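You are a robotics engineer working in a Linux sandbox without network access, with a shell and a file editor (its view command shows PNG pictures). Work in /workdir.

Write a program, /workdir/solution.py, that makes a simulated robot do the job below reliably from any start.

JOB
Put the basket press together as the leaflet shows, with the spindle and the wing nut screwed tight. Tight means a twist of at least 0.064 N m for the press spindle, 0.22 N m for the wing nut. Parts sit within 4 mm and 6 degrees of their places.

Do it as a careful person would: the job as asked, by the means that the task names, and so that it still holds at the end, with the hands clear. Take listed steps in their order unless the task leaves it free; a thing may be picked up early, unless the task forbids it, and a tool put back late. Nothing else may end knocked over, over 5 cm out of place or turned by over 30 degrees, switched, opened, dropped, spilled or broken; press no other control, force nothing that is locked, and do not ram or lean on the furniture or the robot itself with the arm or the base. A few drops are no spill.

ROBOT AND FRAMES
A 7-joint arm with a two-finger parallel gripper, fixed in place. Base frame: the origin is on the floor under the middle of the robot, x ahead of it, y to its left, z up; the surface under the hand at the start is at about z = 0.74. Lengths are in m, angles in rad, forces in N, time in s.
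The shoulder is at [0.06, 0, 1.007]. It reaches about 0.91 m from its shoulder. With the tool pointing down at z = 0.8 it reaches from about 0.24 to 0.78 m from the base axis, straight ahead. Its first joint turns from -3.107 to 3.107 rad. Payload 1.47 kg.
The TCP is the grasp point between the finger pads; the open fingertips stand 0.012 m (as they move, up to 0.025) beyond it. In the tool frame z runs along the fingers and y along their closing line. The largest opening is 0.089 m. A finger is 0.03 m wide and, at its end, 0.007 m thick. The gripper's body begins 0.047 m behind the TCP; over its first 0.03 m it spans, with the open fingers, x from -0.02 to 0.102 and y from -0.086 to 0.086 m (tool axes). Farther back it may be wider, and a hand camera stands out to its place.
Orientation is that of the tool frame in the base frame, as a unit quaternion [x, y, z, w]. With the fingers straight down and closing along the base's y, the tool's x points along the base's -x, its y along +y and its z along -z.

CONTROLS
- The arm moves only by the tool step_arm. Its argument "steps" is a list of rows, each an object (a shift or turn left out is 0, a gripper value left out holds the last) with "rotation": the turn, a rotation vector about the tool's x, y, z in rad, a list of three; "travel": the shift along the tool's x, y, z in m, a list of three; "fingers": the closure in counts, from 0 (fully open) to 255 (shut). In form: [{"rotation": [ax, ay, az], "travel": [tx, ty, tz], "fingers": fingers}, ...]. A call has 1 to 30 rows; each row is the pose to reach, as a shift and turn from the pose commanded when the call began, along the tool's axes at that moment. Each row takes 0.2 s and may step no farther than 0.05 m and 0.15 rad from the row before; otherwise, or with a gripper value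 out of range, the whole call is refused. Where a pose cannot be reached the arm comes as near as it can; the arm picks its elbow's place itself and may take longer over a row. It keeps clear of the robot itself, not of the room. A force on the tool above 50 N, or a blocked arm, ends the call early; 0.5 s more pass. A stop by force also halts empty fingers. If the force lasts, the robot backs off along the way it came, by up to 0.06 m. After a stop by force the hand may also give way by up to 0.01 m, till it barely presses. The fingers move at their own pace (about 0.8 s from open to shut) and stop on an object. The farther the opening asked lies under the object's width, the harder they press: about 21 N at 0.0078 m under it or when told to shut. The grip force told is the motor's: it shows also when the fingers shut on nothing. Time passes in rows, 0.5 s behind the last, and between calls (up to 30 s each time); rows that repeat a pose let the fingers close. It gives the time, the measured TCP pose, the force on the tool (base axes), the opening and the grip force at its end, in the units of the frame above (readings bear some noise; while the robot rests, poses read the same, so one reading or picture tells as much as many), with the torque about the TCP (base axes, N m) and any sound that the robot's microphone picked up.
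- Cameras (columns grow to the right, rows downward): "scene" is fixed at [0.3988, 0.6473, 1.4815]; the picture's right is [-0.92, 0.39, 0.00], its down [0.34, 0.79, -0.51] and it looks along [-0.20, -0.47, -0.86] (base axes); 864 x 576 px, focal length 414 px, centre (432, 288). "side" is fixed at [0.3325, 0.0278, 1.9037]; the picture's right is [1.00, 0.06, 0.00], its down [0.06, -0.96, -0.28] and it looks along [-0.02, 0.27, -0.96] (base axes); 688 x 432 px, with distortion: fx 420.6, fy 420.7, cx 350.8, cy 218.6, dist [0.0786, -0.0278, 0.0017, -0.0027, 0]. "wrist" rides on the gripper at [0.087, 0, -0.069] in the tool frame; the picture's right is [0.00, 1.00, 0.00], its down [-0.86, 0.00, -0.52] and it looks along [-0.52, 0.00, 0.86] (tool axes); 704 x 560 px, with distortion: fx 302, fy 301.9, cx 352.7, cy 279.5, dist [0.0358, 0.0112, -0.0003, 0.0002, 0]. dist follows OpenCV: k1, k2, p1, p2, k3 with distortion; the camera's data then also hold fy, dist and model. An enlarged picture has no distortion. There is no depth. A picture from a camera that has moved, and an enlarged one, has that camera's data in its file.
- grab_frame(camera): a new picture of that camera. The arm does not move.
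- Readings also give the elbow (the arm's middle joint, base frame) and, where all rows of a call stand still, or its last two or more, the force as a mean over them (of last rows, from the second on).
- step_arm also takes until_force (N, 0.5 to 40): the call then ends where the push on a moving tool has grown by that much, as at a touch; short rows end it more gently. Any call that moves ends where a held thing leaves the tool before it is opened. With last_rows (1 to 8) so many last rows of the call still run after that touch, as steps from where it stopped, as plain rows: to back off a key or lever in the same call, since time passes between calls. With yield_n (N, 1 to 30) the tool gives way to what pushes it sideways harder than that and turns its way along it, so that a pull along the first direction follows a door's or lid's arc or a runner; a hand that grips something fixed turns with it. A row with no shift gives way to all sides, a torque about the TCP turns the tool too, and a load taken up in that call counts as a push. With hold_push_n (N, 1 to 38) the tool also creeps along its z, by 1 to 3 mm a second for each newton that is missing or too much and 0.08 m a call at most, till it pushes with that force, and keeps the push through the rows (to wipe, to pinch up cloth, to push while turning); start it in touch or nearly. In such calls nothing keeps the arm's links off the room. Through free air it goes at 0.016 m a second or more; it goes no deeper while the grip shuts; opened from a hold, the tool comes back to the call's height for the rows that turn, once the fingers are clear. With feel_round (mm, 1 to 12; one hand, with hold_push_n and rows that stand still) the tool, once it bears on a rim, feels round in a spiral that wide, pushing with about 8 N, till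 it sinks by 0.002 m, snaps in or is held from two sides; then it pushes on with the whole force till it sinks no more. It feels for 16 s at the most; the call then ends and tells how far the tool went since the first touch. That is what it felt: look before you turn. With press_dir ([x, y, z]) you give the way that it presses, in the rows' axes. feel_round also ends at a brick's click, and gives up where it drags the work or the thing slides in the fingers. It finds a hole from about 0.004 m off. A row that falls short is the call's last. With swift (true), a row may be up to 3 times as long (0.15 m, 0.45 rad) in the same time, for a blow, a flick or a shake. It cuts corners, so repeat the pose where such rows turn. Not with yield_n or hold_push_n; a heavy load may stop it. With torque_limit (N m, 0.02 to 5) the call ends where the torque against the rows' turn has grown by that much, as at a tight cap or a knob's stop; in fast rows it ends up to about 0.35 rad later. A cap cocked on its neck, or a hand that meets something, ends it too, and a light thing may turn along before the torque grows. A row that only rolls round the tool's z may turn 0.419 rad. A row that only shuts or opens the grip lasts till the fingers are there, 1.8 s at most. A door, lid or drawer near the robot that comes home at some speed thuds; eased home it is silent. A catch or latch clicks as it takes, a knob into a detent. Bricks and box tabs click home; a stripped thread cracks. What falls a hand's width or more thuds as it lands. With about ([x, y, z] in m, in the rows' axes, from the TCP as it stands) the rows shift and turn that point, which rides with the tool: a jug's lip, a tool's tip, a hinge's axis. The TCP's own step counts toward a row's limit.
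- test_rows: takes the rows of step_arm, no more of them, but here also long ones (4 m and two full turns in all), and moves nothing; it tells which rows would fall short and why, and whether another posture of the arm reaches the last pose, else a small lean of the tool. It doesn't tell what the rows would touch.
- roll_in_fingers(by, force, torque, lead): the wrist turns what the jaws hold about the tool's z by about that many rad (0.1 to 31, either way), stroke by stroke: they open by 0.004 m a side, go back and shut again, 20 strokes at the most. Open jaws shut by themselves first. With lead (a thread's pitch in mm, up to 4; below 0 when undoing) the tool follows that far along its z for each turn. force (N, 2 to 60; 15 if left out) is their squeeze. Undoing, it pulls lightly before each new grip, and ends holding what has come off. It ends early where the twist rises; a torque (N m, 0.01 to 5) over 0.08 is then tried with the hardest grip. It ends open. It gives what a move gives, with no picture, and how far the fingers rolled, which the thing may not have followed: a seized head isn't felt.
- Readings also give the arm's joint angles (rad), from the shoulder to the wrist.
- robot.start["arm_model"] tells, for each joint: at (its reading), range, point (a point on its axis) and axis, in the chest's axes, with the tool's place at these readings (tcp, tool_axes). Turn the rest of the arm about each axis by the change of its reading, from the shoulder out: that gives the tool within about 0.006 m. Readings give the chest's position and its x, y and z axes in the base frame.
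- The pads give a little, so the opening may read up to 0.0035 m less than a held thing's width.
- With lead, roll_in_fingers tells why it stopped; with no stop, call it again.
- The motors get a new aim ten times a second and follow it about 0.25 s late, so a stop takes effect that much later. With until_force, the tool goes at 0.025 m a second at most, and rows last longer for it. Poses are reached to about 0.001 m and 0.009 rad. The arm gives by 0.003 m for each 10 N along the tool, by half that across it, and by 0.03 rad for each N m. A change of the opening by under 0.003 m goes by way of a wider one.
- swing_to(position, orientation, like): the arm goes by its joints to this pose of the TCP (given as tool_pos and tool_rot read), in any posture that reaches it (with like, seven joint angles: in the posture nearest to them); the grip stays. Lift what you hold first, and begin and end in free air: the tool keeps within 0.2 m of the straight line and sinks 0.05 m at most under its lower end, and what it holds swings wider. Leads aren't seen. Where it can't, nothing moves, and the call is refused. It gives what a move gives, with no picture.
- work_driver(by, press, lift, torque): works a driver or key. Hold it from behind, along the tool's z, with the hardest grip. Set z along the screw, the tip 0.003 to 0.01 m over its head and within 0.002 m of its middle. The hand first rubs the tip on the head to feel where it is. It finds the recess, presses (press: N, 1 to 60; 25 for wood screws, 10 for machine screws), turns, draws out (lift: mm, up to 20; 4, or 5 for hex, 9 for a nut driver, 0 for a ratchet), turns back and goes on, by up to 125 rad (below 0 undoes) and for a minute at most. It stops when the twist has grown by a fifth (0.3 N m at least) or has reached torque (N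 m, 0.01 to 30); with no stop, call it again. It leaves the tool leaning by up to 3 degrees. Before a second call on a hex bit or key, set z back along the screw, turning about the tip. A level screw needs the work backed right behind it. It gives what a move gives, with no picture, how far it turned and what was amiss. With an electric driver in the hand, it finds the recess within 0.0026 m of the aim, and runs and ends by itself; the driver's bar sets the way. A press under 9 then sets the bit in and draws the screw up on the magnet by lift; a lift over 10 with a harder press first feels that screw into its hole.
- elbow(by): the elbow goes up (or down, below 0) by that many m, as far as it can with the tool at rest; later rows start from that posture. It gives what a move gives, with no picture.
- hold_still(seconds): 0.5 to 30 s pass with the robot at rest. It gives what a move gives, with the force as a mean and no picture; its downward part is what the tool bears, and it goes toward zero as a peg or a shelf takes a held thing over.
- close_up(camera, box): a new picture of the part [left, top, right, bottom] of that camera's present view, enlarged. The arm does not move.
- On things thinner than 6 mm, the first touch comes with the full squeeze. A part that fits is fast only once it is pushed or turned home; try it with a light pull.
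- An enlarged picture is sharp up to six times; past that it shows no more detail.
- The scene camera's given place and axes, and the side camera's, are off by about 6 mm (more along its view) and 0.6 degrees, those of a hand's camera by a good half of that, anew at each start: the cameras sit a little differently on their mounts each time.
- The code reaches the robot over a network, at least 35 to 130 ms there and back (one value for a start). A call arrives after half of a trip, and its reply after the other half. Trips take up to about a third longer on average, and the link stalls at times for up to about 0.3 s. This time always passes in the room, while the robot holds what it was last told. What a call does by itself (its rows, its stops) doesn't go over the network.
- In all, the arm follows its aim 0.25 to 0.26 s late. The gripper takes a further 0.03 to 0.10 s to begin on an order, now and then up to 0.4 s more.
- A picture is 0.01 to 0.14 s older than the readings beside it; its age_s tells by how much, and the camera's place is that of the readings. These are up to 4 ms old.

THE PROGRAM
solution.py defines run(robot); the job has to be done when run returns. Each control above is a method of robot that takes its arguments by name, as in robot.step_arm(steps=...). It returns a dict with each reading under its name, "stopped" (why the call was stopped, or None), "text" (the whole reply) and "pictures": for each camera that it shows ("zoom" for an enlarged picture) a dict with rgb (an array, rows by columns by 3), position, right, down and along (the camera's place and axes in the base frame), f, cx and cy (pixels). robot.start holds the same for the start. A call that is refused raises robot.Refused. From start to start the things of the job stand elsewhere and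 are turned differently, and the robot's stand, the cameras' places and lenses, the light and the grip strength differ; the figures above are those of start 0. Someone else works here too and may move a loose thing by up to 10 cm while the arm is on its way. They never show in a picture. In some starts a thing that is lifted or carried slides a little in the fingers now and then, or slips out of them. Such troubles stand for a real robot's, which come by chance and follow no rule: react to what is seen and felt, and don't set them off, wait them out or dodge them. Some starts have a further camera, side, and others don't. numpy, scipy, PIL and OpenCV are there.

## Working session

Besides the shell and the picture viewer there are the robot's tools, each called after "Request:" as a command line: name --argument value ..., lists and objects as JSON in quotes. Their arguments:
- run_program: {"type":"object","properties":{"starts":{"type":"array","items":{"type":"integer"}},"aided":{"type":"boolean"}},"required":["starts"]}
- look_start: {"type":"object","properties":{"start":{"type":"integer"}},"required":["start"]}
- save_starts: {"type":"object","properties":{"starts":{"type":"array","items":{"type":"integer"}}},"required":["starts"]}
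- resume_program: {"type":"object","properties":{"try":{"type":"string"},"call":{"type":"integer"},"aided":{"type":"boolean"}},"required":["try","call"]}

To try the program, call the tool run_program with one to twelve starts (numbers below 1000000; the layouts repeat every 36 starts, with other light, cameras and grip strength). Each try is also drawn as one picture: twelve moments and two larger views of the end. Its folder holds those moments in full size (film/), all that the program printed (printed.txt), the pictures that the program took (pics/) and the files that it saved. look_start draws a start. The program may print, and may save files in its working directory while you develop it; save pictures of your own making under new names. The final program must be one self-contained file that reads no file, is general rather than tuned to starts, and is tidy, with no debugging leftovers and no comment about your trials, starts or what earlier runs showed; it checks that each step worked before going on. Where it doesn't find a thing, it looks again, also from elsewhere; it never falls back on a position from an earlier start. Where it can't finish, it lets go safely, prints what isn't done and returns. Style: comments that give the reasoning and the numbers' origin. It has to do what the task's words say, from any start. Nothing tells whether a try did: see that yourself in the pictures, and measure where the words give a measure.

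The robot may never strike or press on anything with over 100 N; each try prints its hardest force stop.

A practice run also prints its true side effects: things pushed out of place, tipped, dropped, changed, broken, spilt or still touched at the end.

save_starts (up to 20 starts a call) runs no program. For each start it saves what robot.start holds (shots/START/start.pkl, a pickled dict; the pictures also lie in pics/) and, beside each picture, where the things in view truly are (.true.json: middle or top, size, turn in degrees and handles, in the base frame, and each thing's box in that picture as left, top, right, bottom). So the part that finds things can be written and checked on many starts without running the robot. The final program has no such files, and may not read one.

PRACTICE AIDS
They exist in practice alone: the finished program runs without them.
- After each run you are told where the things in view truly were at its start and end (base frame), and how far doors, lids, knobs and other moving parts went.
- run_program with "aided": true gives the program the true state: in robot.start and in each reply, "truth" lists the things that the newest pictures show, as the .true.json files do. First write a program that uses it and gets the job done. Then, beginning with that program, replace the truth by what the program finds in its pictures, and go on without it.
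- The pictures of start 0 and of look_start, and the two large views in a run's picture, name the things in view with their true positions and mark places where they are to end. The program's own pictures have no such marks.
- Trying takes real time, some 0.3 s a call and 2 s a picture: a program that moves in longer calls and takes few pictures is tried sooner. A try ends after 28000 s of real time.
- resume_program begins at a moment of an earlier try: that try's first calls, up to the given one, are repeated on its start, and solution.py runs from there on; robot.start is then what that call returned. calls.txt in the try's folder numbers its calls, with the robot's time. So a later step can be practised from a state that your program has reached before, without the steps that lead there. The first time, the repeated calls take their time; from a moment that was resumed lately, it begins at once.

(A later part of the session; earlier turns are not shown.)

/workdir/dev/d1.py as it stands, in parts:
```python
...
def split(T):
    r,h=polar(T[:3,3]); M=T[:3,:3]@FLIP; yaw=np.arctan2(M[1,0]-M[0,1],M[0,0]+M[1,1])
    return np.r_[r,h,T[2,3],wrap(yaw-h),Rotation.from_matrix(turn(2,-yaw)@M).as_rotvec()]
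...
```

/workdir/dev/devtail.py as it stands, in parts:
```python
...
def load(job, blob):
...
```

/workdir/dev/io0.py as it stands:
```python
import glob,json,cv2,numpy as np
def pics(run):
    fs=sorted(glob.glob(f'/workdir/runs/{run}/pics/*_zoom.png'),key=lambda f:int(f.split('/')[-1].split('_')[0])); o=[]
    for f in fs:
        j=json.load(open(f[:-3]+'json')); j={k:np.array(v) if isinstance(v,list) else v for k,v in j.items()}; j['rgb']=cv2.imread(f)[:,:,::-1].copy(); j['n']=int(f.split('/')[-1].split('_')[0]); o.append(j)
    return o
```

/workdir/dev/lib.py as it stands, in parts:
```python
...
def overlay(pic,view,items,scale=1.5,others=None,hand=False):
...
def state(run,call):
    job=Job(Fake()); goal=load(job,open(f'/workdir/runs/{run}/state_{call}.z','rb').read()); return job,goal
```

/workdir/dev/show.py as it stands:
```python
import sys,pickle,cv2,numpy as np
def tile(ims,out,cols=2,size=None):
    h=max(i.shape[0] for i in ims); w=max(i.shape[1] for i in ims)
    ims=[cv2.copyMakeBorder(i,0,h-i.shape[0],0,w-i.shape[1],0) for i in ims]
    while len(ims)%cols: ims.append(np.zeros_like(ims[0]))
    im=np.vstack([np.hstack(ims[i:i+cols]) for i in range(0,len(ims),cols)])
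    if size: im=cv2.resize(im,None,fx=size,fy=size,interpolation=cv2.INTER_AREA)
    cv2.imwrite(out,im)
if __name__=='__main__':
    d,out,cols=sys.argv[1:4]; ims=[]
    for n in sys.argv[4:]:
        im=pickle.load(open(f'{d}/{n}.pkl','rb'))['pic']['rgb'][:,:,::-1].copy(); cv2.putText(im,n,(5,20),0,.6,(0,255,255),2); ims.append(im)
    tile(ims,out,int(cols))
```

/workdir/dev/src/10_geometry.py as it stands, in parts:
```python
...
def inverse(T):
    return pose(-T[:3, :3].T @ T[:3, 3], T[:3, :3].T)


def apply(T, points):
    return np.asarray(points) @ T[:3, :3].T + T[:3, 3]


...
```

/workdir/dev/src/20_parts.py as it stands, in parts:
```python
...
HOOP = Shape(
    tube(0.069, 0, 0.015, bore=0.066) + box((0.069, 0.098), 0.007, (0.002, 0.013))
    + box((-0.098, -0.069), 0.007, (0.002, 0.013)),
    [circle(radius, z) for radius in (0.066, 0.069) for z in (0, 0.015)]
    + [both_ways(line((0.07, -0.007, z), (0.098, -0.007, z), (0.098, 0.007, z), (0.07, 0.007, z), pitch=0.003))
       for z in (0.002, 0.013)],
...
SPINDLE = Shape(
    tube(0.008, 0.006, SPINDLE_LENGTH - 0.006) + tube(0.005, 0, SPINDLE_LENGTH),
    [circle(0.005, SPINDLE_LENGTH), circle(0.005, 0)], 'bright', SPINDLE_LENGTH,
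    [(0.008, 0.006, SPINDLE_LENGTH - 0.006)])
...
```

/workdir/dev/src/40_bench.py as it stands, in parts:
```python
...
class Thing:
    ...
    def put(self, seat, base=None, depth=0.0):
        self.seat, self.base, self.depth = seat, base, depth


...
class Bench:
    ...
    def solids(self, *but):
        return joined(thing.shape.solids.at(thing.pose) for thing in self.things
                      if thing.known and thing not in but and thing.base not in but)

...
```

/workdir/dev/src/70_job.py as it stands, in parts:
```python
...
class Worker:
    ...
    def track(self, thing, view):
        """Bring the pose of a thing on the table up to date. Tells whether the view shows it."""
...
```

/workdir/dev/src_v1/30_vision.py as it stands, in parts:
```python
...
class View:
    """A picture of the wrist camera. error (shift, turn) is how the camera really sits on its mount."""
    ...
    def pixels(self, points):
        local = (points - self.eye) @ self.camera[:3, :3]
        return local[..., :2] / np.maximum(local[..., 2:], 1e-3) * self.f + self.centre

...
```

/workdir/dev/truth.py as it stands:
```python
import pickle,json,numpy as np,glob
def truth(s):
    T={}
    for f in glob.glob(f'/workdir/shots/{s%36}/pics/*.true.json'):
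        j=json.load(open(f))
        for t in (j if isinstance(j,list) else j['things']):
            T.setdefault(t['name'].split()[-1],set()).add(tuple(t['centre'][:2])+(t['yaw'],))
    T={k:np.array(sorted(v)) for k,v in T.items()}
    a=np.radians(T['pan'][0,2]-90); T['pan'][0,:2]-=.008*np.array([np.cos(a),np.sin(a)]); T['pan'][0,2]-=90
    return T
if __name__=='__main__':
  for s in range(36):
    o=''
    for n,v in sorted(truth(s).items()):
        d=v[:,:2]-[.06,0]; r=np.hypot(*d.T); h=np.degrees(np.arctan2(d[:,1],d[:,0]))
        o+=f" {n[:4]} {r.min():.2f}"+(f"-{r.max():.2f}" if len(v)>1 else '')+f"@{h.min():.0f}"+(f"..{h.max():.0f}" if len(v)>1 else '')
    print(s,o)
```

View /workdir/dev/a.jpg

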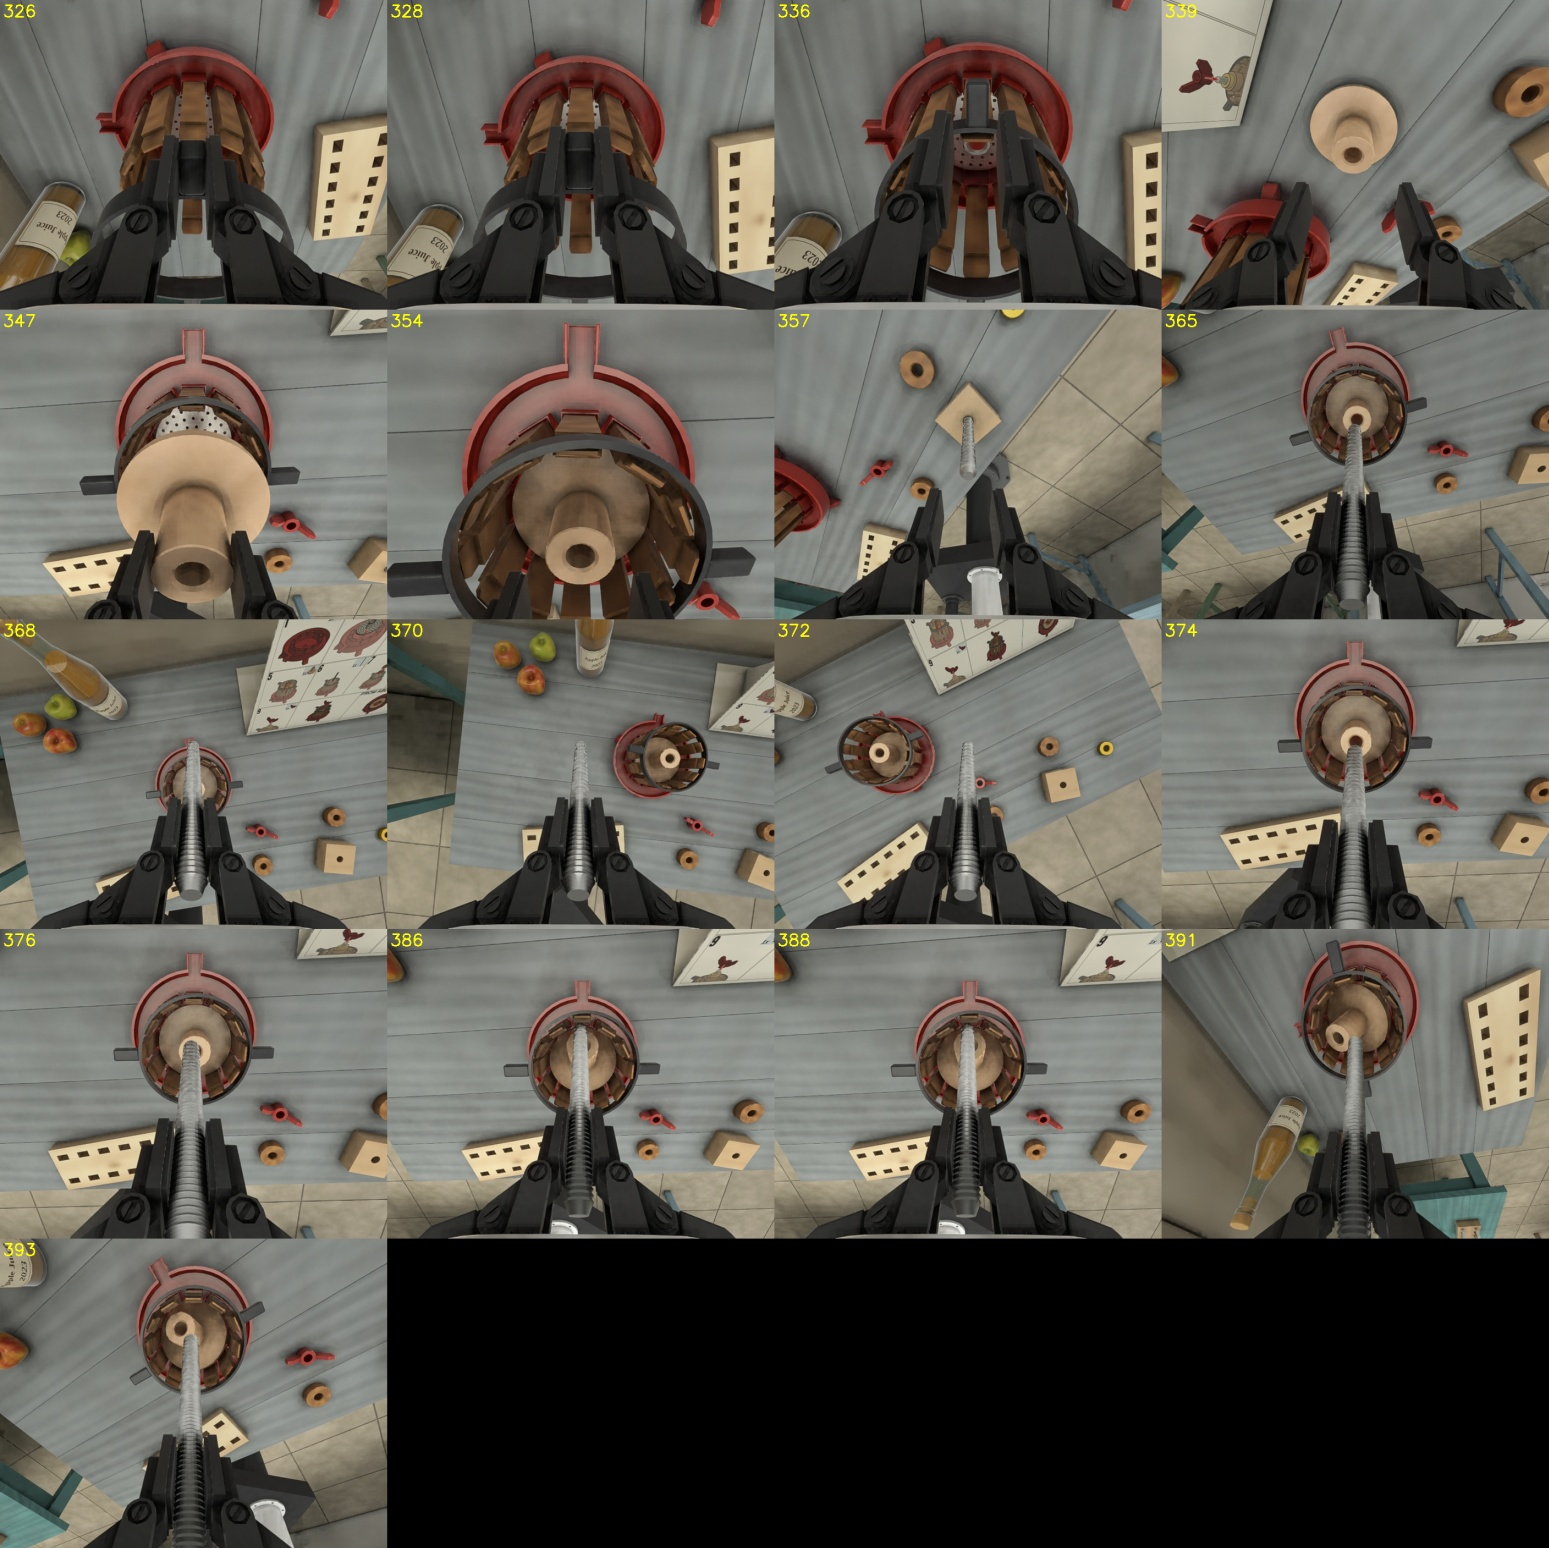

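```bash
cd /workdir/dev; cat > t13.py <<'EOF'
from lib import *
job,_=state('018_start3',337); b=job.bench
ps={p['n']:p for p in pics('018_start3')}
seat0=inverse(job.grip.seat); print(seat0, job.held.seat)
ims=[]
for n in (365,368,370,386):
    v=View(ps[n],0.0162,job.arm.error)
    im=overlay(ps[n],v,[(SPINDLE,v.tool@seat0)],2.0); u=v.pixels(apply(v.tool@seat0,[[0,0,0.1]]))[0]*2
    ims.append(im[200:,int(u[0])-170:int(u[0])+170])
cv2.imwrite('a.jpg',np.hstack(ims))
EOF
python3 t13.py; grep -a -h "in hand spindle" ../runs/01[78]_start*/log.txt | cut -c1-120
```

```text
[[ 0.707 -0.707  0.     0.   ]
 [-0.707 -0.707  0.     0.   ]
 [ 0.     0.    -1.     0.165]
 [ 0.     0.     0.     1.   ]] [[ 0.699 -0.698  0.153 -0.025]
 [-0.706 -0.708 -0.01   0.002]
 [ 0.115 -0.101 -0.988  0.176]
 [ 0.     0.     0.     1.   ]]
[308 519] in hand spindle 0.69 [-0.37   0.205 -0.104] [-0.071  0.142 -0.001] 16.00
[304 520] in hand spindle 0.66 [-0.455 -0.194 -0.525] [-0.117 -2.306 -0.006] 15.80
[349 573] in hand spindle 0.69 [ 0.062  0.649 -0.066] [ 0.123 -0.177 -0.   ] 16.20
[330 557] in hand spindle 0.69 [ 1.   0.1 18.9] [-0.043 -0.819 -0.001] 16.20
[332 559] in hand spindle 0.68 [-0.254 -0.021 -0.229] [0.007 0.432 0.004] 16.20
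[294 513] in hand spindle 0.77 [-0.235  0.237 -0.04 ] [-0.072 -0.152  0.   ] 16.00
[329 549] in hand spindle 0.70 [ 0.124  1.03  -0.558] [-0.132 -0.453 -0.009] 16.30
[338 550] in hand spindle 0.73 [-0.11   0.372  0.013] [ 0.177  0.04  -0.   ] 15.60
[293 512] in hand spindle 0.74 [-0.537  0.158  0.592] [-0.098  0.012 -0.022] 16.00
[346 575] in hand spindle 0.68 [ 0.007 -0.004 -1.294] [-0.28  -0.449 -0.037] 16.00
[330 547] in hand spindle 0.76 [-0.29  -0.222  0.127] [ 0.058 -0.827 -0.004] 15.80
[323 547] in hand spindle 0.69 [ 0.4  0.3 15.1] [-0.4 -4.7  0. ] 16.20
[331 559] in hand spindle 0.62 [ 0.481 -0.002 -3.173] [-0.2 -4.9  0. ] 16.20
[333 561] in hand spindle 0.60 [0.199 0.023 0.33 ] [0.161 0.874 0.013] 16.20
[343 574] in hand spindle 0.75 [ 0.086 -0.065 -1.909] [ 0.4 16.1 -0.1] 16.20
[348 580] in hand spindle 0.68 [-0.317 -0.035 -1.727] [-0.3 -5.9  0.2] 16.20
[350 584] in hand spindle 0.61 [-0.   0.2 -3.5] [  0.2 -11.3   0.3] 16.20
[352 586] in hand spindle 0.64 [-0.7 -0.3  5.6] [-0.2 14.7  0.1] 16.20
[354 590] in hand spindle 0.68 [-0.064 -0.041  0.196] [-0.041  0.247 -0.004] 16.20
[362 603] in hand spindle 0.60 [-0.058 -0.148  0.187] [-0.51   0.355  0.036] 16.20
[367 606] in hand spindle 0.59 [-0.161 -0.147 -0.208] [-0.056  0.102  0.   ] 16.20
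[375 639] in hand spindle 0.57 [0.087 0.057 0.609] [-0.351  1.059  0.005] 16.20
[380 645] in hand spindle 0.68 [ 2.1  0.4 20.8] [ 0.7  9.8 -0.4] 16.20
[382 647] in hand spindle 0.65 [-0.057  0.125  0.342] [ 0.084  0.051 -0.028] 16.20
[323 567] in hand spindle 0.70 [-0.065 -0.617  0.004] [ 0.008 -0.056  0.001] 15.50
[343 576] in hand spindle 0.79 [-0.197  0.124  0.034] [-0.102  0.009 -0.002] 16.20
[317 552] in hand spindle 0.75 [-0.618 -0.115  0.379] [0.018 0.13  0.005] 15.90
[312 529] in hand spindle 0.63 [ 0.002  0.808 -0.025] [0.069 0.211 0.003] 16.10
```

View /workdir/dev/a.jpg

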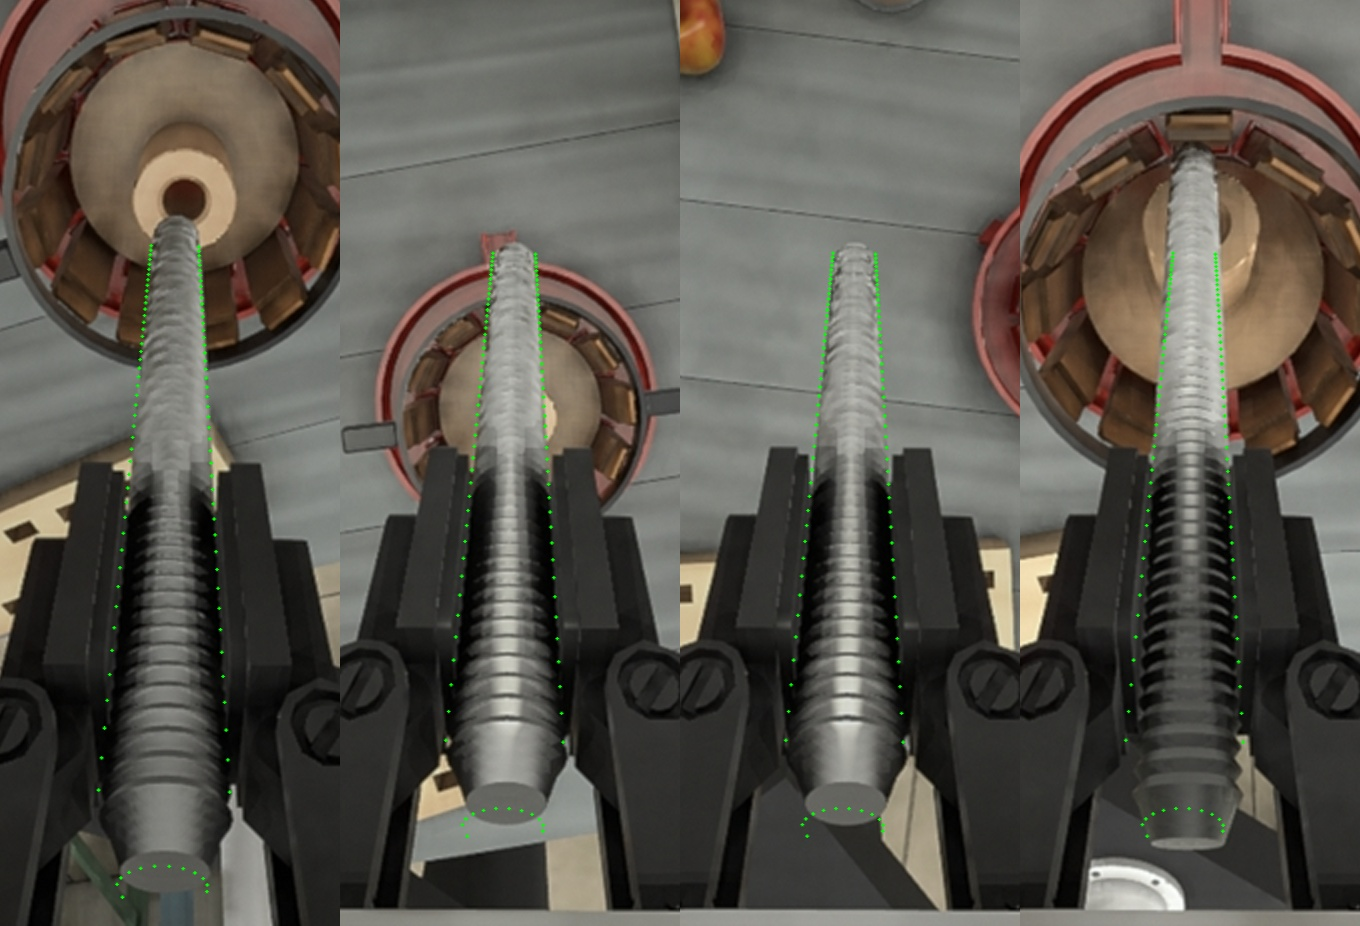

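```bash
cd /workdir; sed -n 1,8p runs/018_start3/calls.txt | cut -c1-150; grep -n close_up runs/018_start3/calls.txt | sed -n 50,54p | cut -c1-150; ls runs/018_start3/pics | head -12 | tr '\n' ' '; echo; echo "== 9"; tail -n +14 runs/018_start9/log.txt | cut -c1-200 | head -40; echo "== 35"; grep -a -A14 "step stave 2" runs/018_start35/log.txt | cut -c1-200 | head -32;  grep -a -A30 "step the hoop" runs/018_start35/log.txt | cut -c1-200
```

```text
1 2.0 s step_arm
2 3.8 s step_arm
3 5.3 s step_arm
4 5.4 s close_up
5 8.5 s step_arm
6 8.5 s close_up
7 10.9 s step_arm
8 11.0 s close_up
277:277 478.8 s close_up
285:285 492.3 s close_up
287:287 493.6 s close_up
295:295 502.7 s close_up
298:298 506.5 s close_up
000_scene.json 000_scene.png 000_side.json 000_side.png 000_wrist.json 000_wrist.png 005_zoom.json 005_zoom.png 007_zoom.json 007_zoom.png 010_zoom.json 010_zoom.png 
== 9
[41 67] gripped 27.30 [-0.537  0.118  0.251] [0.1, 0.8, -0.3] 27.90
[42 68] way 0.87
[44 72] in hand drain disc 0.93 [-0.876 -0.118 -0.049] [-0.05  -0.342 -0.072] 27.30
[44 72] track pan 0.92 [-0.34  -0.205] -0.00
[49 79] lowered True 5.68 [-0.242  0.066] [-0.2, 0.1, -1.2]
[50 80] pushed None 5.65 [ 0.464 -0.002] [0.2, 0.7, 5.4]
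[51 80] in hand drain disc 0.94 [-6.4 -0.   4.9] [ 0.009 -0.364  0.008] 26.80
[54 84] track pan 0.93 [-0.161  0.002] -0.00
[54 84] measure drain disc 0.92 [ 0.581  0.157 -2.513] [-0.054  0.617  0.002]
[54 84] == step stave 1 q [ 1.2  0.5 -0.9  2.5 -0.2 -0.6  0.6]
[54 84] take stave [0.329 0.198 0.746] pick [0.334 0.647 0.819 1.388 0.    0.    0.   ] place [0.641 0.346 0.858 1.455 0.    0.    0.   ] pan
[57 89] track rack 0.63 [-0.028 -0.66 ] -0.00
[62 97] gripped 12.10 [-0.326 -0.058  0.443] [0.5, 0.4, 0.0] 28.00
[63 99] way 0.97
[64 101] MISHAP stave 1 the arm fell short 12.10 [0.548 0.23  0.966] [0.9, -0.2, -0.1]
[64 101] == mishap q [ 0.6  1.  -0.7  0.5 -2.5 -1.7  1.5]
[68 103] == step stave 1 q [ 0.5  1.  -0.5  0.5 -2.7 -1.7  1.6]
[68 103] way 0.97
[69 104] MISHAP stave 1 the arm fell short 12.10 [0.547 0.229 0.975] [0.7, -0.3, 0.3]
[69 104] == mishap q [ 0.5  1.  -0.5  0.5 -2.7 -1.7  1.6]
[73 106] == step stave 1 q [ 0.5  1.  -0.5  0.5 -2.7 -1.7  1.6]
[73 106] way 0.98
[74 107] MISHAP stave 1 the arm fell short 12.10 [0.547 0.227 0.979] [0.2, 0.5, 0.4]
[74 107] == mishap q [ 0.5  1.  -0.5  0.5 -2.7 -1.7  1.6]
[78 109] == step stave 1 q [ 0.5  1.  -0.5  0.5 -2.8 -1.7  1.6]
[78 109] way 0.99
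[80 111] in hand stave 0.81 [-0.403  0.198 -0.04 ] [0.176 0.025 0.011] 12.10
[80 111] track rack 0.54 [-0.023  0.052] 0.00
[85 121] lowered True -0.14 [0.117 0.145] [0.2, 0.6, -0.1]
[88 124] track rack 0.65 [-0.18  -0.211] 0.00
[88 124] measure stave 0.84 [ 0.398  0.445 -0.766] [ 0.078 -0.126 -0.24 ]
[88 124] == step stave 1 q [ 1.5  0.2 -1.   2.1 -3.  -1.   1.6]
[88 124] take stave [0.329 0.197 0.746] pick [ 0.334  0.646  0.819  1.391  0.     0.    -0.   ] place [0.641 0.346 0.858 1.455 0.    0.    0.   ] pan
[91 126] track rack 0.62 [ 0.056 -0.082] -0.00
[96 135] gripped 12.20 [-0.627 -0.007 -0.945] [0.1, 0.5, 0.3] 28.20
[97 136] way 0.97
[98 139] MISHAP stave 1 the arm fell short 12.20 [0.549 0.231 0.966] [0.5, -0.2, -1.2]
[98 139] == mishap q [ 0.5  1.1 -0.5  0.5 -2.7 -1.7  1.6]
[102 141] == step stave 1 q [ 0.5  1.  -0.5  0.5 -2.7 -1.7  1.6]
[102 141] way 0.97
== 35
[56 92] == step stave 2 q [ 0.1  0.5 -0.7  1.6  0.3  1.2 -1.6]
[56 92] take stave [0.307 0.028 0.746] pick [0.248 0.096 0.819 1.451 0.    0.    0.   ] place [ 0.577 -0.412  0.858 -1.214  0.     0.     0.   ] pan
[59 96] track rack 0.64 [0.629 0.8  ] 0.00
[64 104] gripped 12.40 [-1.579  0.361 -0.038] [0.0, 0.4, -0.3] 24.70
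[65 106] way 1.00
[66 111] !! step_arm ['heard: thud', 'stopped in row 21: the held thing left the tool; the commanded pose is now the measured one']
[66 111] MISHAP stave 2 stopped in row 21: the held thing left the tool 0.00 [ 0.522 -0.121  1.   ] [-0.5, -0.2, -1.3]
[66 111] == mishap q [ 0.   0.  -0.3  1.9  0.   1.2  0.4]
[73 117] found stave [ 0.48  -0.073  0.74 ]
[73 117] == step stave 2 q [ 0.2 -0.7 -0.1  2.3 -0.1  1.   0.1]
[73 117] take stave [ 0.305 -0.063  0.746] pick [ 0.253 -0.238  0.819 -1.355  0.     0.     0.   ] place [ 0.577 -0.412  0.858 -1.214  0.     0.     0.   ] pan
[76 124] track rack 0.70 [-0.784 -0.666] -0.00
[81 132] gripped 12.10 [-0.805  0.66   0.068] [-0.5, 0.2, 0.0] 25.00
[82 134] way 1.00
[84 137] in hand stave 0.83 [-0.215  0.598  0.268] [ 0.227 -0.113  0.014] 12.10
[84 137] track pan 0.84 [-0.241  0.148] -0.00
[87 145] lowered True 0.01 [0.491 0.302] [-2.2, -1.3, 1.1]
[90 148] track pan 0.81 [ 0.008 -0.108] -0.00
[90 148] measure stave 0.69 [ 0.145  0.021 -0.093] [-0.255 -0.082  0.023]
[90 148] == step stave 3 q [-0.4  0.4 -0.   1.6  0.   1.2  1.2]
[90 148] take stave [0.308 0.074 0.746] pick [0.257 0.275 0.819 1.272 0.    0.    0.   ] place [ 0.569 -0.532  0.858  0.999  0.     0.     0.   ] pan
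[93 156] track rack 0.60 [0.652 0.669] -0.00
[98 164] gripped 12.00 [ 0.028 -0.672  0.298] [-0.5, 0.0, 0.5] 24.90
[99 166] way 1.00
[282 476] == step the hoop q [-0.2 -0.  -0.2  2.1 -0.   1.  -1.4]
[282 476] take hoop [0.618 0.012 0.74 ] pick [0.596 0.156 0.767 1.049 0.    0.    0.   ] place [ 0.561 -0.603  0.906 -1.025  0.     0.     0.   ] pan
[285 480] track hoop 0.72 [ 4.8 -2.8] -0.07
[290 487] gripped 14.20 [0.008 0.573 0.574] [0.1, -0.1, 0.5] 24.80
[291 488] way 0.96
[293 494] in hand hoop 0.57 [0.5 0.2 9.1] [-0.  -4.2 -0.1] 14.20
[293 494] track pan 0.71 [-0.518 -0.134] -0.00
[293 494] way 0.97
[295 495] in hand hoop 0.67 [ 0.096 -0.324 -0.198] [ 0.061  0.394 -0.033] 14.20
[295 495] track pan 0.71 [-0.03   0.198] 0.00
[300 501] lowered False -0.98 [-0.481  1.632] [1.0, -0.8, 2.0]
[303 504] track pan 0.67 [ 0.001 -0.012] 0.00
[303 504] measure hoop 0.70 [-0.4 -0.9 -5. ] [-0.452 -0.242 -0.922]
[303 504] NOT SEATED
[305 509] track pan 0.56 [0.16  0.091] 0.01
[305 509] measure hoop 0.61 [1.1 0.  9. ] [ 2.068  0.438 -0.703]
[305 509] NOT SEATED
[305 509] == step the hoop q [-0.1  0.2 -0.3  1.6  0.1  1.3 -1.1]
[305 509] take hoop [ 0.528 -0.231  0.888] pick [ 0.561 -0.603  0.912 -1.031 -0.01   0.036  0.   ] place [ 0.561 -0.602  0.906 -1.02   0.     0.    -0.   ] pan
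[308 515] track pan 0.65 [-0.389 -0.146] -0.00
[313 522] gripped 13.80 [-0.181  1.421  2.221] [-0.8, -0.5, 4.3] 24.70
[314 523] !! step_arm ['stopped in row 4: the held thing left the tool; the commanded pose is now the measured one']
[314 523] MISHAP the hoop stopped in row 4: the held thing left the tool 1.30 [ 0.523 -0.319  0.927] [-0.1, 0.0, -0.1]
[314 523] == mishap q [-0.1  0.4 -0.6  1.7  0.3  1.2  0.8]
```

```bash
cd /workdir; grep -a -A60 "step the wing nut" runs/018_start32/log.txt | cut -c1-170 | head -50; for s in 1 10 28 29 31 32 34 2 4; do echo "# $s: $(grep -a -E "twist|held \[" runs/018_start$s/log.txt | grep -v '!!' | grep -v rolled | sed -E 's/.*(twist -?[0-9.]+|held) \[[^,]*, [^,]*, ([^]]*)\].*/\2/' | tr '\n' ' ') grip $(grep -a gripped runs/018_start$s/log.txt | tail -1 | awk '{print $NF}')"; done
```

```text
[431 796] == step the wing nut q [ 0.5  0.6  0.2  1.1 -0.1  1.4 -0. ]
[431 796] take wing nut [ 0.867 -0.12   0.74 ] pick [ 0.81  -0.147  0.774 -0.09  -0.    -0.489 -0.   ] place [ 0.569  1.544  0.774  0.026 -0.    -0.489 -0.   ] None
[434 802] track wing nut 0.90 [-0.238  1.004] -0.01
[439 810] gripped 29.40 [-0.162 -0.493  1.256] [-0.8, -1.8, 1.6] 28.10
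[440 811] way 1.03
[442 816] in hand wing nut 0.42 [-1.379  0.001  1.409] [-0.125  2.133  0.295] 29.40
[442 816] MISHAP the wing nut the wing nut doesn't sit in the fingers as it was taken 29.40 [0.558 0.38  1.034] [-0.8, -0.4, -2.0]
[442 816] == mishap q [ 0.5  0.2  0.2  1.8  0.   0.7 -0.1]
[445 818] == step the wing nut q [ 0.5  0.1  0.2  1.8  0.   0.7 -0.1]
[445 818] way 1.07
[447 819] in hand wing nut 0.48 [-2.019  0.05   1.89 ] [-0.01   2.449 -0.143] 29.40
[447 819] MISHAP the wing nut the wing nut doesn't sit in the fingers as it was taken 29.40 [0.561 0.376 1.036] [-0.1, -0.6, -1.1]
[447 819] == mishap q [ 0.5  0.2  0.2  1.8  0.   0.7 -0.1]
[450 820] == step the wing nut q [ 0.5  0.1  0.2  1.8  0.   0.7 -0.1]
[450 820] way 1.07
[452 821] in hand wing nut 0.42 [-1.951 -0.251  2.226] [ 0.037  1.362 -0.279] 29.40
[452 821] MISHAP the wing nut the wing nut doesn't sit in the fingers as it was taken 29.40 [0.56  0.377 1.035] [0.4, -0.2, -2.4]
[452 821] == mishap q [ 0.5  0.2  0.2  1.8  0.   0.7 -0.1]
[455 823] == step the wing nut q [ 0.5  0.2  0.2  1.8  0.   0.7 -0.1]
[455 823] way 1.06
[457 827] in hand wing nut 0.51 [0.381 0.018 0.781] [-0.087  0.023 -0.067] 29.40
[462 833] lowered False -0.96 [0.858 0.37 ] [0.0, -0.1, 1.5]
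[465 836] track wing nut 0.52 [0.785 0.699] -0.13
[465 836] measure wing nut 0.54 [ 0.152 -0.069  0.044] [-0.316 -0.362 -2.29 ]
[465 836] == step the wing nut q [ 1.1  0.3  0.3  2.2 -0.5  0.1  0.4]
[465 836] take wing nut [0.076 0.576 0.74 ] pick [ 0.576  1.543  0.77  -0.099  0.     0.     0.   ] place [ 0.633  0.647  0.98   0.092  0.     0.    -0.   ] pan
[468 839] track wing nut 0.58 [-0.456  0.28 ] -0.16
[472 845] gripped 30.00 [-0.405  0.188 -0.141] [0.6, -0.2, -1.1] 27.20
[473 846] way 1.03
[475 851] in hand wing nut 0.46 [-0.494  0.083 -0.827] [-0.1  3.8  0.1] 30.00
[475 851] MISHAP the wing nut the wing nut doesn't sit in the fingers as it was taken 30.00 [0.567 0.382 1.032] [0.8, -0.3, -2.0]
[475 851] == mishap q [ 0.5  0.6  0.2  1.  -0.1  1.5 -0. ]
[478 853] == step the wing nut q [ 0.6  0.7  0.2  0.8 -0.1  1.6 -0. ]
[478 853] way 1.06
[480 854] in hand wing nut 0.42 [ 0.054  0.239 -0.34 ] [-0.02   0.15   0.244] 30.00
[480 854] MISHAP the wing nut the wing nut doesn't sit in the fingers as it was taken 30.00 [0.564 0.381 1.032] [0.3, 0.1, -1.7]
[480 854] == mishap q [ 0.5  0.6  0.2  1.  -0.1  1.5 -0. ]
[483 856] == step the wing nut q [ 0.5  0.6  0.2  0.9 -0.1  1.6 -0. ]
[483 856] way 1.06
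[485 857] in hand wing nut 0.41 [ 0.051  0.138 -0.185] [-0.093 -0.732 -0.079] 30.00
[485 857] MISHAP the wing nut the wing nut doesn't sit in the fingers as it was taken 30.00 [0.566 0.383 1.03 ] [0.4, 0.1, -2.5]
[485 857] == mishap q [ 0.5  0.6  0.2  1.  -0.1  1.5 -0. ]
[488 859] == step the wing nut q [ 0.5  0.7  0.2  0.8 -0.1  1.6 -0. ]
[488 859] way 1.06
[490 863] in hand wing nut 0.56 [-0.022  0.213 -0.507] [0.011 0.669 0.578] 30.00
[495 870] lowered True 0.10 [ 0.92  -0.324] [0.0, 0.8, 0.2]
[498 873] track wing nut 0.90 [ 0.637 -0.629] -0.08
[498 873] measure wing nut 0.91 [ 0.049  0.052 -0.425] [ 0.99  -0.278  0.193]
[498 873] == step the wing nut q [ 1.1  0.6  0.5  1.7 -0.3  0.9  0.2]
[498 873] take wing nut [0.076 0.574 0.74 ] pick [ 0.575  1.544  0.77  -0.049  0.     0.    -0.   ] place [ 0.633  0.647  0.98   0.092  0.     0.    -0.   ] pan
# 1: 0.17 0.15 0.11 -0.01 0.17 0.18 0.24 0.3 0.27 0.32 0.24 0.19 0.18  grip 27.70
# 10: 0.12 0.03 -0.01 0.19 0.21 0.23 0.25 0.27 0.19 0.16 0.1 0.34 0.25 0.18 0.13  grip 20.60
# 28: 0.16 0.13 0.15 0.19 0.14 0.09 0.03 0.27 0.25 0.25 0.29 0.35 0.27 0.24 0.18  grip 27.20
# 29: 0.19 0.16 0.09 0.05 0.2 0.23 0.24 0.31 0.32 0.22 0.18 0.14  grip 27.90
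# 31: 0.21 0.15 0.13 0.06 0.22 0.22 0.3 0.26 0.35 0.28 0.18 0.18  grip 27.90
# 32: 0.22 0.2 0.09 0.04 0.21 0.2 0.26 0.28 0.34 0.21 0.17 0.14  grip 28.20
# 34: 0.15 0.19 0.2 0.11 0.05 0.24 0.25 0.32 0.22 0.2 0.17  grip 23.60
# 2: 0.17 0.2 0.18 0.14 0.07 0.05 0.22 0.27 0.32 0.24 0.19 0.15  grip 27.80
# 4: 0.22 0.17 0.09 0.08 0.2 0.2 0.25 0.3 0.35 0.22 0.27 0.21  grip 28.00
```

```bash
cd /workdir/dev; cat >> lib.py <<'EOF'
def by_call(run):
    calls=[int(l.split()[0]) for l in open(f'/workdir/runs/{run}/calls.txt') if 'close_up' in l]
    fs=sorted(glob.glob(f'/workdir/runs/{run}/pics/*_zoom.png'),key=lambda f:int(f.split('/')[-1].split('_')[0]))
    return dict(zip(calls,fs))
def pic(f):
    import json
    j=json.load(open(f[:-3]+'json')); j={k:np.array(v) if isinstance(v,list) else v for k,v in j.items()}; j['rgb']=cv2.imread(f)[:,:,::-1].copy(); return j
def show(items,cols=3,sc=0.7):
    ims=[]
    for run,calls in items:
        m=by_call(run)
        for c in calls:
            im=cv2.imread(m[c]); cv2.putText(im,f'{run[4:]} {c}',(5,30),0,0.8,(0,255,255),2); ims.append(im)
    tile(ims,'/workdir/dev/a.jpg',cols,sc)
EOF
python3 -c "
from lib import *
print([c for c in by_call('018_start35') if 60<c<80 or c>280])
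show([('018_start35',[68,73,285,293,295,303,305,316]),('018_start32',[442,475,480,490])],4,0.58)"
```

```text
[68, 71, 73, 76, 282, 285, 293, 295, 303, 305, 308, 316, 319, 321, 323, 325, 327]
```

View /workdir/dev/a.jpg

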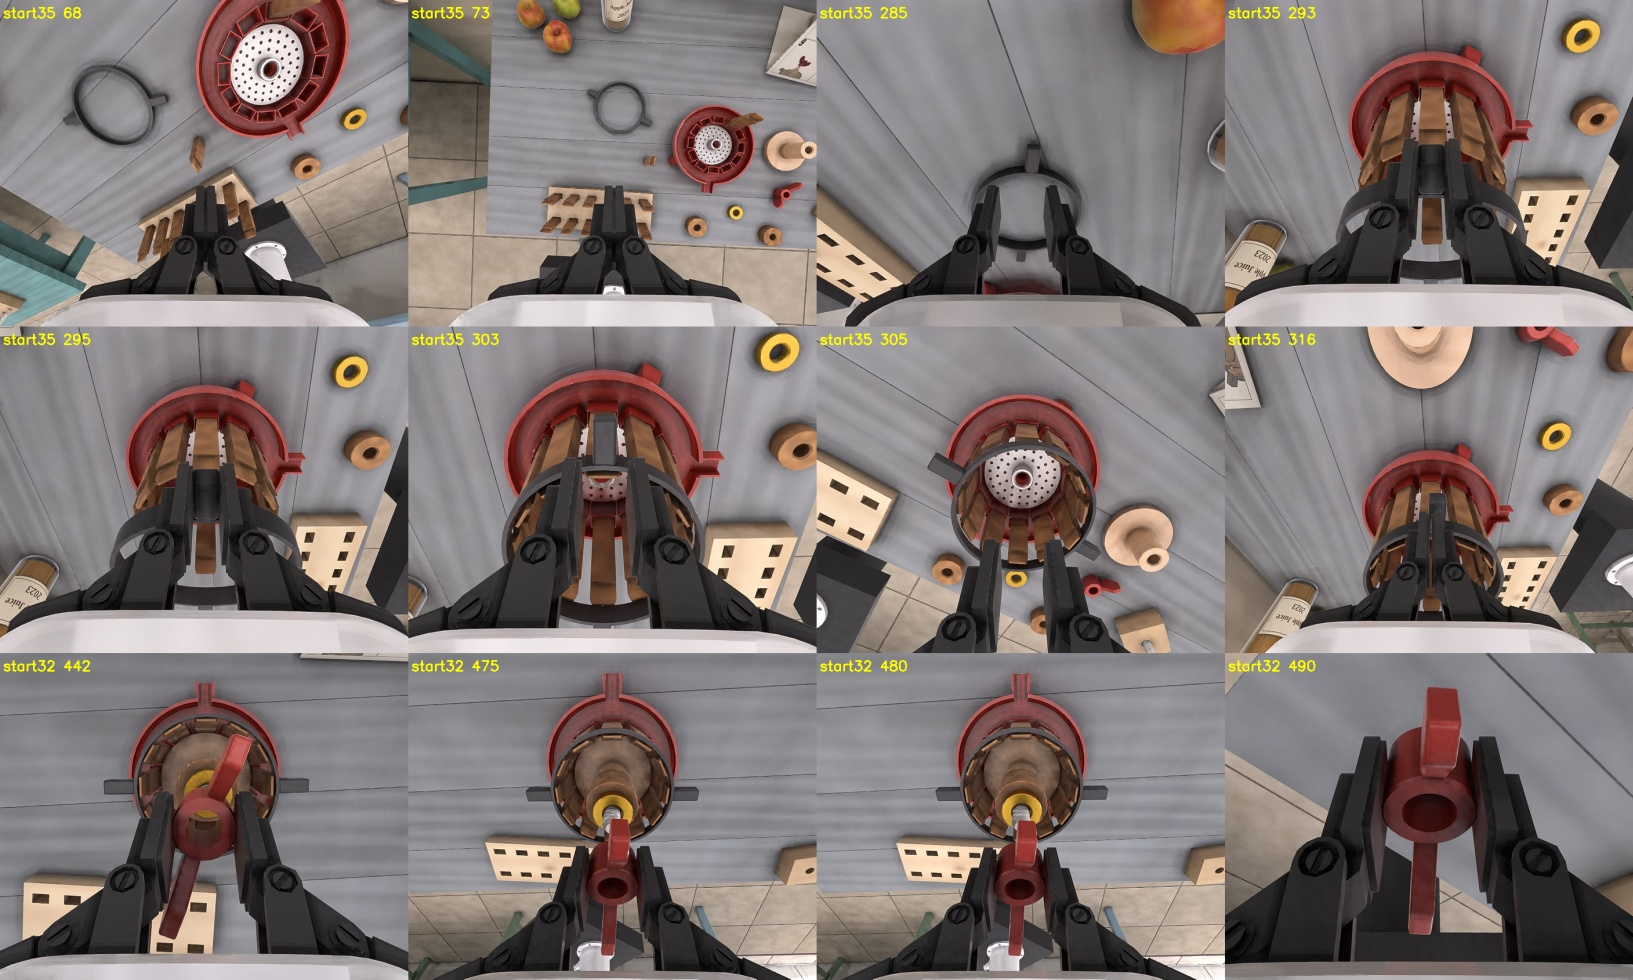

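```bash
cd /workdir/dev; ls ../runs/018_start35/state_{29,30}*; cat > t14.py <<'EOF'
from lib import *
job,goal=state('018_start35',299); b=job.bench; m=by_call('018_start35')
seat0=inverse(job.grip.seat); ims=[]
p=pic(m[293]); v=View(p,0.0142,job.arm.error)
for T in (v.tool@seat0, v.tool@job.held.seat):
    ims.append(overlay(p,v,[(HOOP,T)],1.6)[300:,200:950])
job.held.put(goal.seat,goal.base)
for c,w in ((303,0.021),(305,.021)):
    p=pic(m[c]); v=View(p,w,job.arm.error); job.track(b.pan,v)
    im=overlay(p,v,[(HOOP,b.hoop.pose)],1.6,b.solids(b.hoop)); ims.append(im[300:,200:950] if c==303 else im[150:746,200:950])
cv2.imwrite('a.jpg',np.vstack([np.hstack(ims[:2]),np.hstack(ims[2:])]))
EOF
python3 t14.py; grep -a -h -E "(in hand|measure) hoop" ../runs/01[78]_start*/log.txt | cut -c1-120
```

```text
../runs/018_start35/state_299.z
../runs/018_start35/state_305.z
[0 0] track pan 0.67 [ 0.001 -0.012] 0.00
[0 0] track pan 0.56 [0.16  0.091] 0.01
[271 462] in hand hoop 0.92 [ 0.08  -0.178 -0.32 ] [-0.132 -0.652  0.176] 13.90
[278 470] measure hoop 0.92 [-0.121  0.703  0.27 ] [-0.091  0.021  0.106]
[554 996] measure hoop 0.85 [0.022 0.584 0.166] [-0.03   0.263 -0.018]
[268 461] in hand hoop 0.89 [0.28  0.421 0.25 ] [ 0.007 -0.7   -0.074] 13.90
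[276 470] measure hoop 0.91 [-0.282 -0.546 -0.426] [-0.388  0.355  0.113]
[534 987] measure hoop 0.84 [-0.769 -0.169 -0.318] [-0.028 -0.222  0.555]
[313 519] in hand hoop 0.87 [ 0.316  0.586 -1.067] [-0.006 -0.603 -0.06 ] 13.80
[321 528] measure hoop 0.91 [0.259 0.05  0.368] [ 0.652 -0.04  -0.425]
[584 1045] measure hoop 0.84 [0.204 0.467 0.027] [-0.092 -0.254 -0.315]
[278 482] in hand hoop 0.88 [0.081 0.04  0.117] [-0.063  0.434  0.177] 14.20
[286 491] measure hoop 0.91 [-0.889  0.893  0.629] [-0.13   0.235 -0.05 ]
[575 1041] measure hoop 0.85 [-0.659  0.44   0.432] [-0.174 -0.192  0.178]
[260 460] in hand hoop 0.86 [ 0.114 -0.349  0.095] [-0.06   0.189  0.202] 14.10
[268 470] measure hoop 0.92 [0.011 0.108 0.24 ] [-0.038  0.105  0.196]
[275 475] in hand hoop 0.64 [-0.049  0.48  -0.939] [-0.022 -0.221 -0.065] 14.00
[283 485] measure hoop 0.76 [ 1.069 -0.498  0.165] [-0.178  0.042 -0.219]
[283 470] in hand hoop 0.84 [0.603 0.774 1.61 ] [1.077 0.154 0.583] 4.80
[289 477] measure hoop 0.81 [ 0.054 -0.109 -0.228] [0.093 0.01  0.053]
[299 493] in hand hoop 0.60 [ 0.5 -0.3  6.3] [ 0.068  0.812 -0.053] 14.10
[301 495] in hand hoop 0.64 [ 0.134  0.518 -0.243] [-0.08   1.149  0.023] 14.10
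[309 503] measure hoop 0.79 [ 1.1   -0.277 -0.476] [ 0.62   0.507 -0.029]
[260 459] in hand hoop 0.71 [-0.275 -0.201 -0.042] [ 0.01   0.39  -0.008] 14.00
[265 466] measure hoop 0.81 [-0.051 -0.354  1.037] [0.246 0.152 0.072]
[296 504] in hand hoop 0.58 [ 0.054  0.552 -0.327] [-0.063 -0.071 -0.024] 14.20
[304 514] measure hoop 0.78 [ 0.813 -0.198 -0.13 ] [-0.185 -0.14  -0.487]
[292 491] in hand hoop 0.85 [ 0.484  0.05  -1.299] [-0.016 -0.459  0.069] 14.00
[300 500] measure hoop 0.92 [-0.628  0.217  0.095] [-0.225  0.295  0.314]
[285 492] in hand hoop 0.63 [ 0.4 -0.2 10.6] [ 0.  -9.5 -0.1] 14.00
[287 494] in hand hoop 0.75 [-0.077 -0.094  0.282] [ 0.038 -1.143 -0.081] 14.00
[295 503] measure hoop 0.72 [-0.141 -0.17  -0.667] [ 0.908  0.874 -0.064]
[285 509] in hand hoop 0.89 [ 0.271  0.084 -0.414] [ 0.074 -0.402 -0.07 ] 14.00
[293 518] measure hoop 0.94 [-1.355  0.541 -0.175] [ 0.348  0.144 -0.066]
[305 520] in hand hoop 0.91 [ 0.151  0.021 -0.033] [-0.037  0.482  0.065] 13.70
[313 529] measure hoop 0.94 [-0.114 -0.964  0.554] [0.049 0.231 0.13 ]
[279 494] in hand hoop 0.88 [ 0.297  0.311 -0.631] [ 0.089 -0.474 -0.131] 14.10
[287 503] measure hoop 0.93 [-0.467  0.343  0.212] [0.466 0.138 0.094]
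[293 494] in hand hoop 0.57 [0.5 0.2 9.1] [-0.  -4.2 -0.1] 14.20
[295 495] in hand hoop 0.67 [ 0.096 -0.324 -0.198] [ 0.061  0.394 -0.033] 14.20
[303 504] measure hoop 0.70 [-0.4 -0.9 -5. ] [-0.452 -0.242 -0.922]
[305 509] measure hoop 0.61 [1.1 0.  9. ] [ 2.068  0.438 -0.703]
[273 473] in hand hoop 0.90 [ 0.279  0.543 -0.269] [ 0.055 -0.221 -0.159] 14.30
[281 482] measure hoop 0.91 [-0.731  0.267  0.35 ] [0.252 0.158 0.04 ]Traceback (most recent call last):
  File "/workdir/dev/t14.py", line 11, in <module>
    cv2.imwrite('a.jpg',np.vstack([np.hstack(ims[:2]),np.hstack(ims[2:])]))
                                                      ~~~~~~~~~^^^^^^^^^
    return _nx.concatenate(arrs, 1, dtype=dtype, casting=casting)
           ~~~~~~~~~~~~~~~^^^^^^^^^^^^^^^^^^^^^^^^^^^^^^^^^^^^^^^
ValueError: all the input array dimensions except for the concatenation axis must match exactly, but along dimension 0, the array at index 0 has size 601 and the array at index 1 has size 596
```

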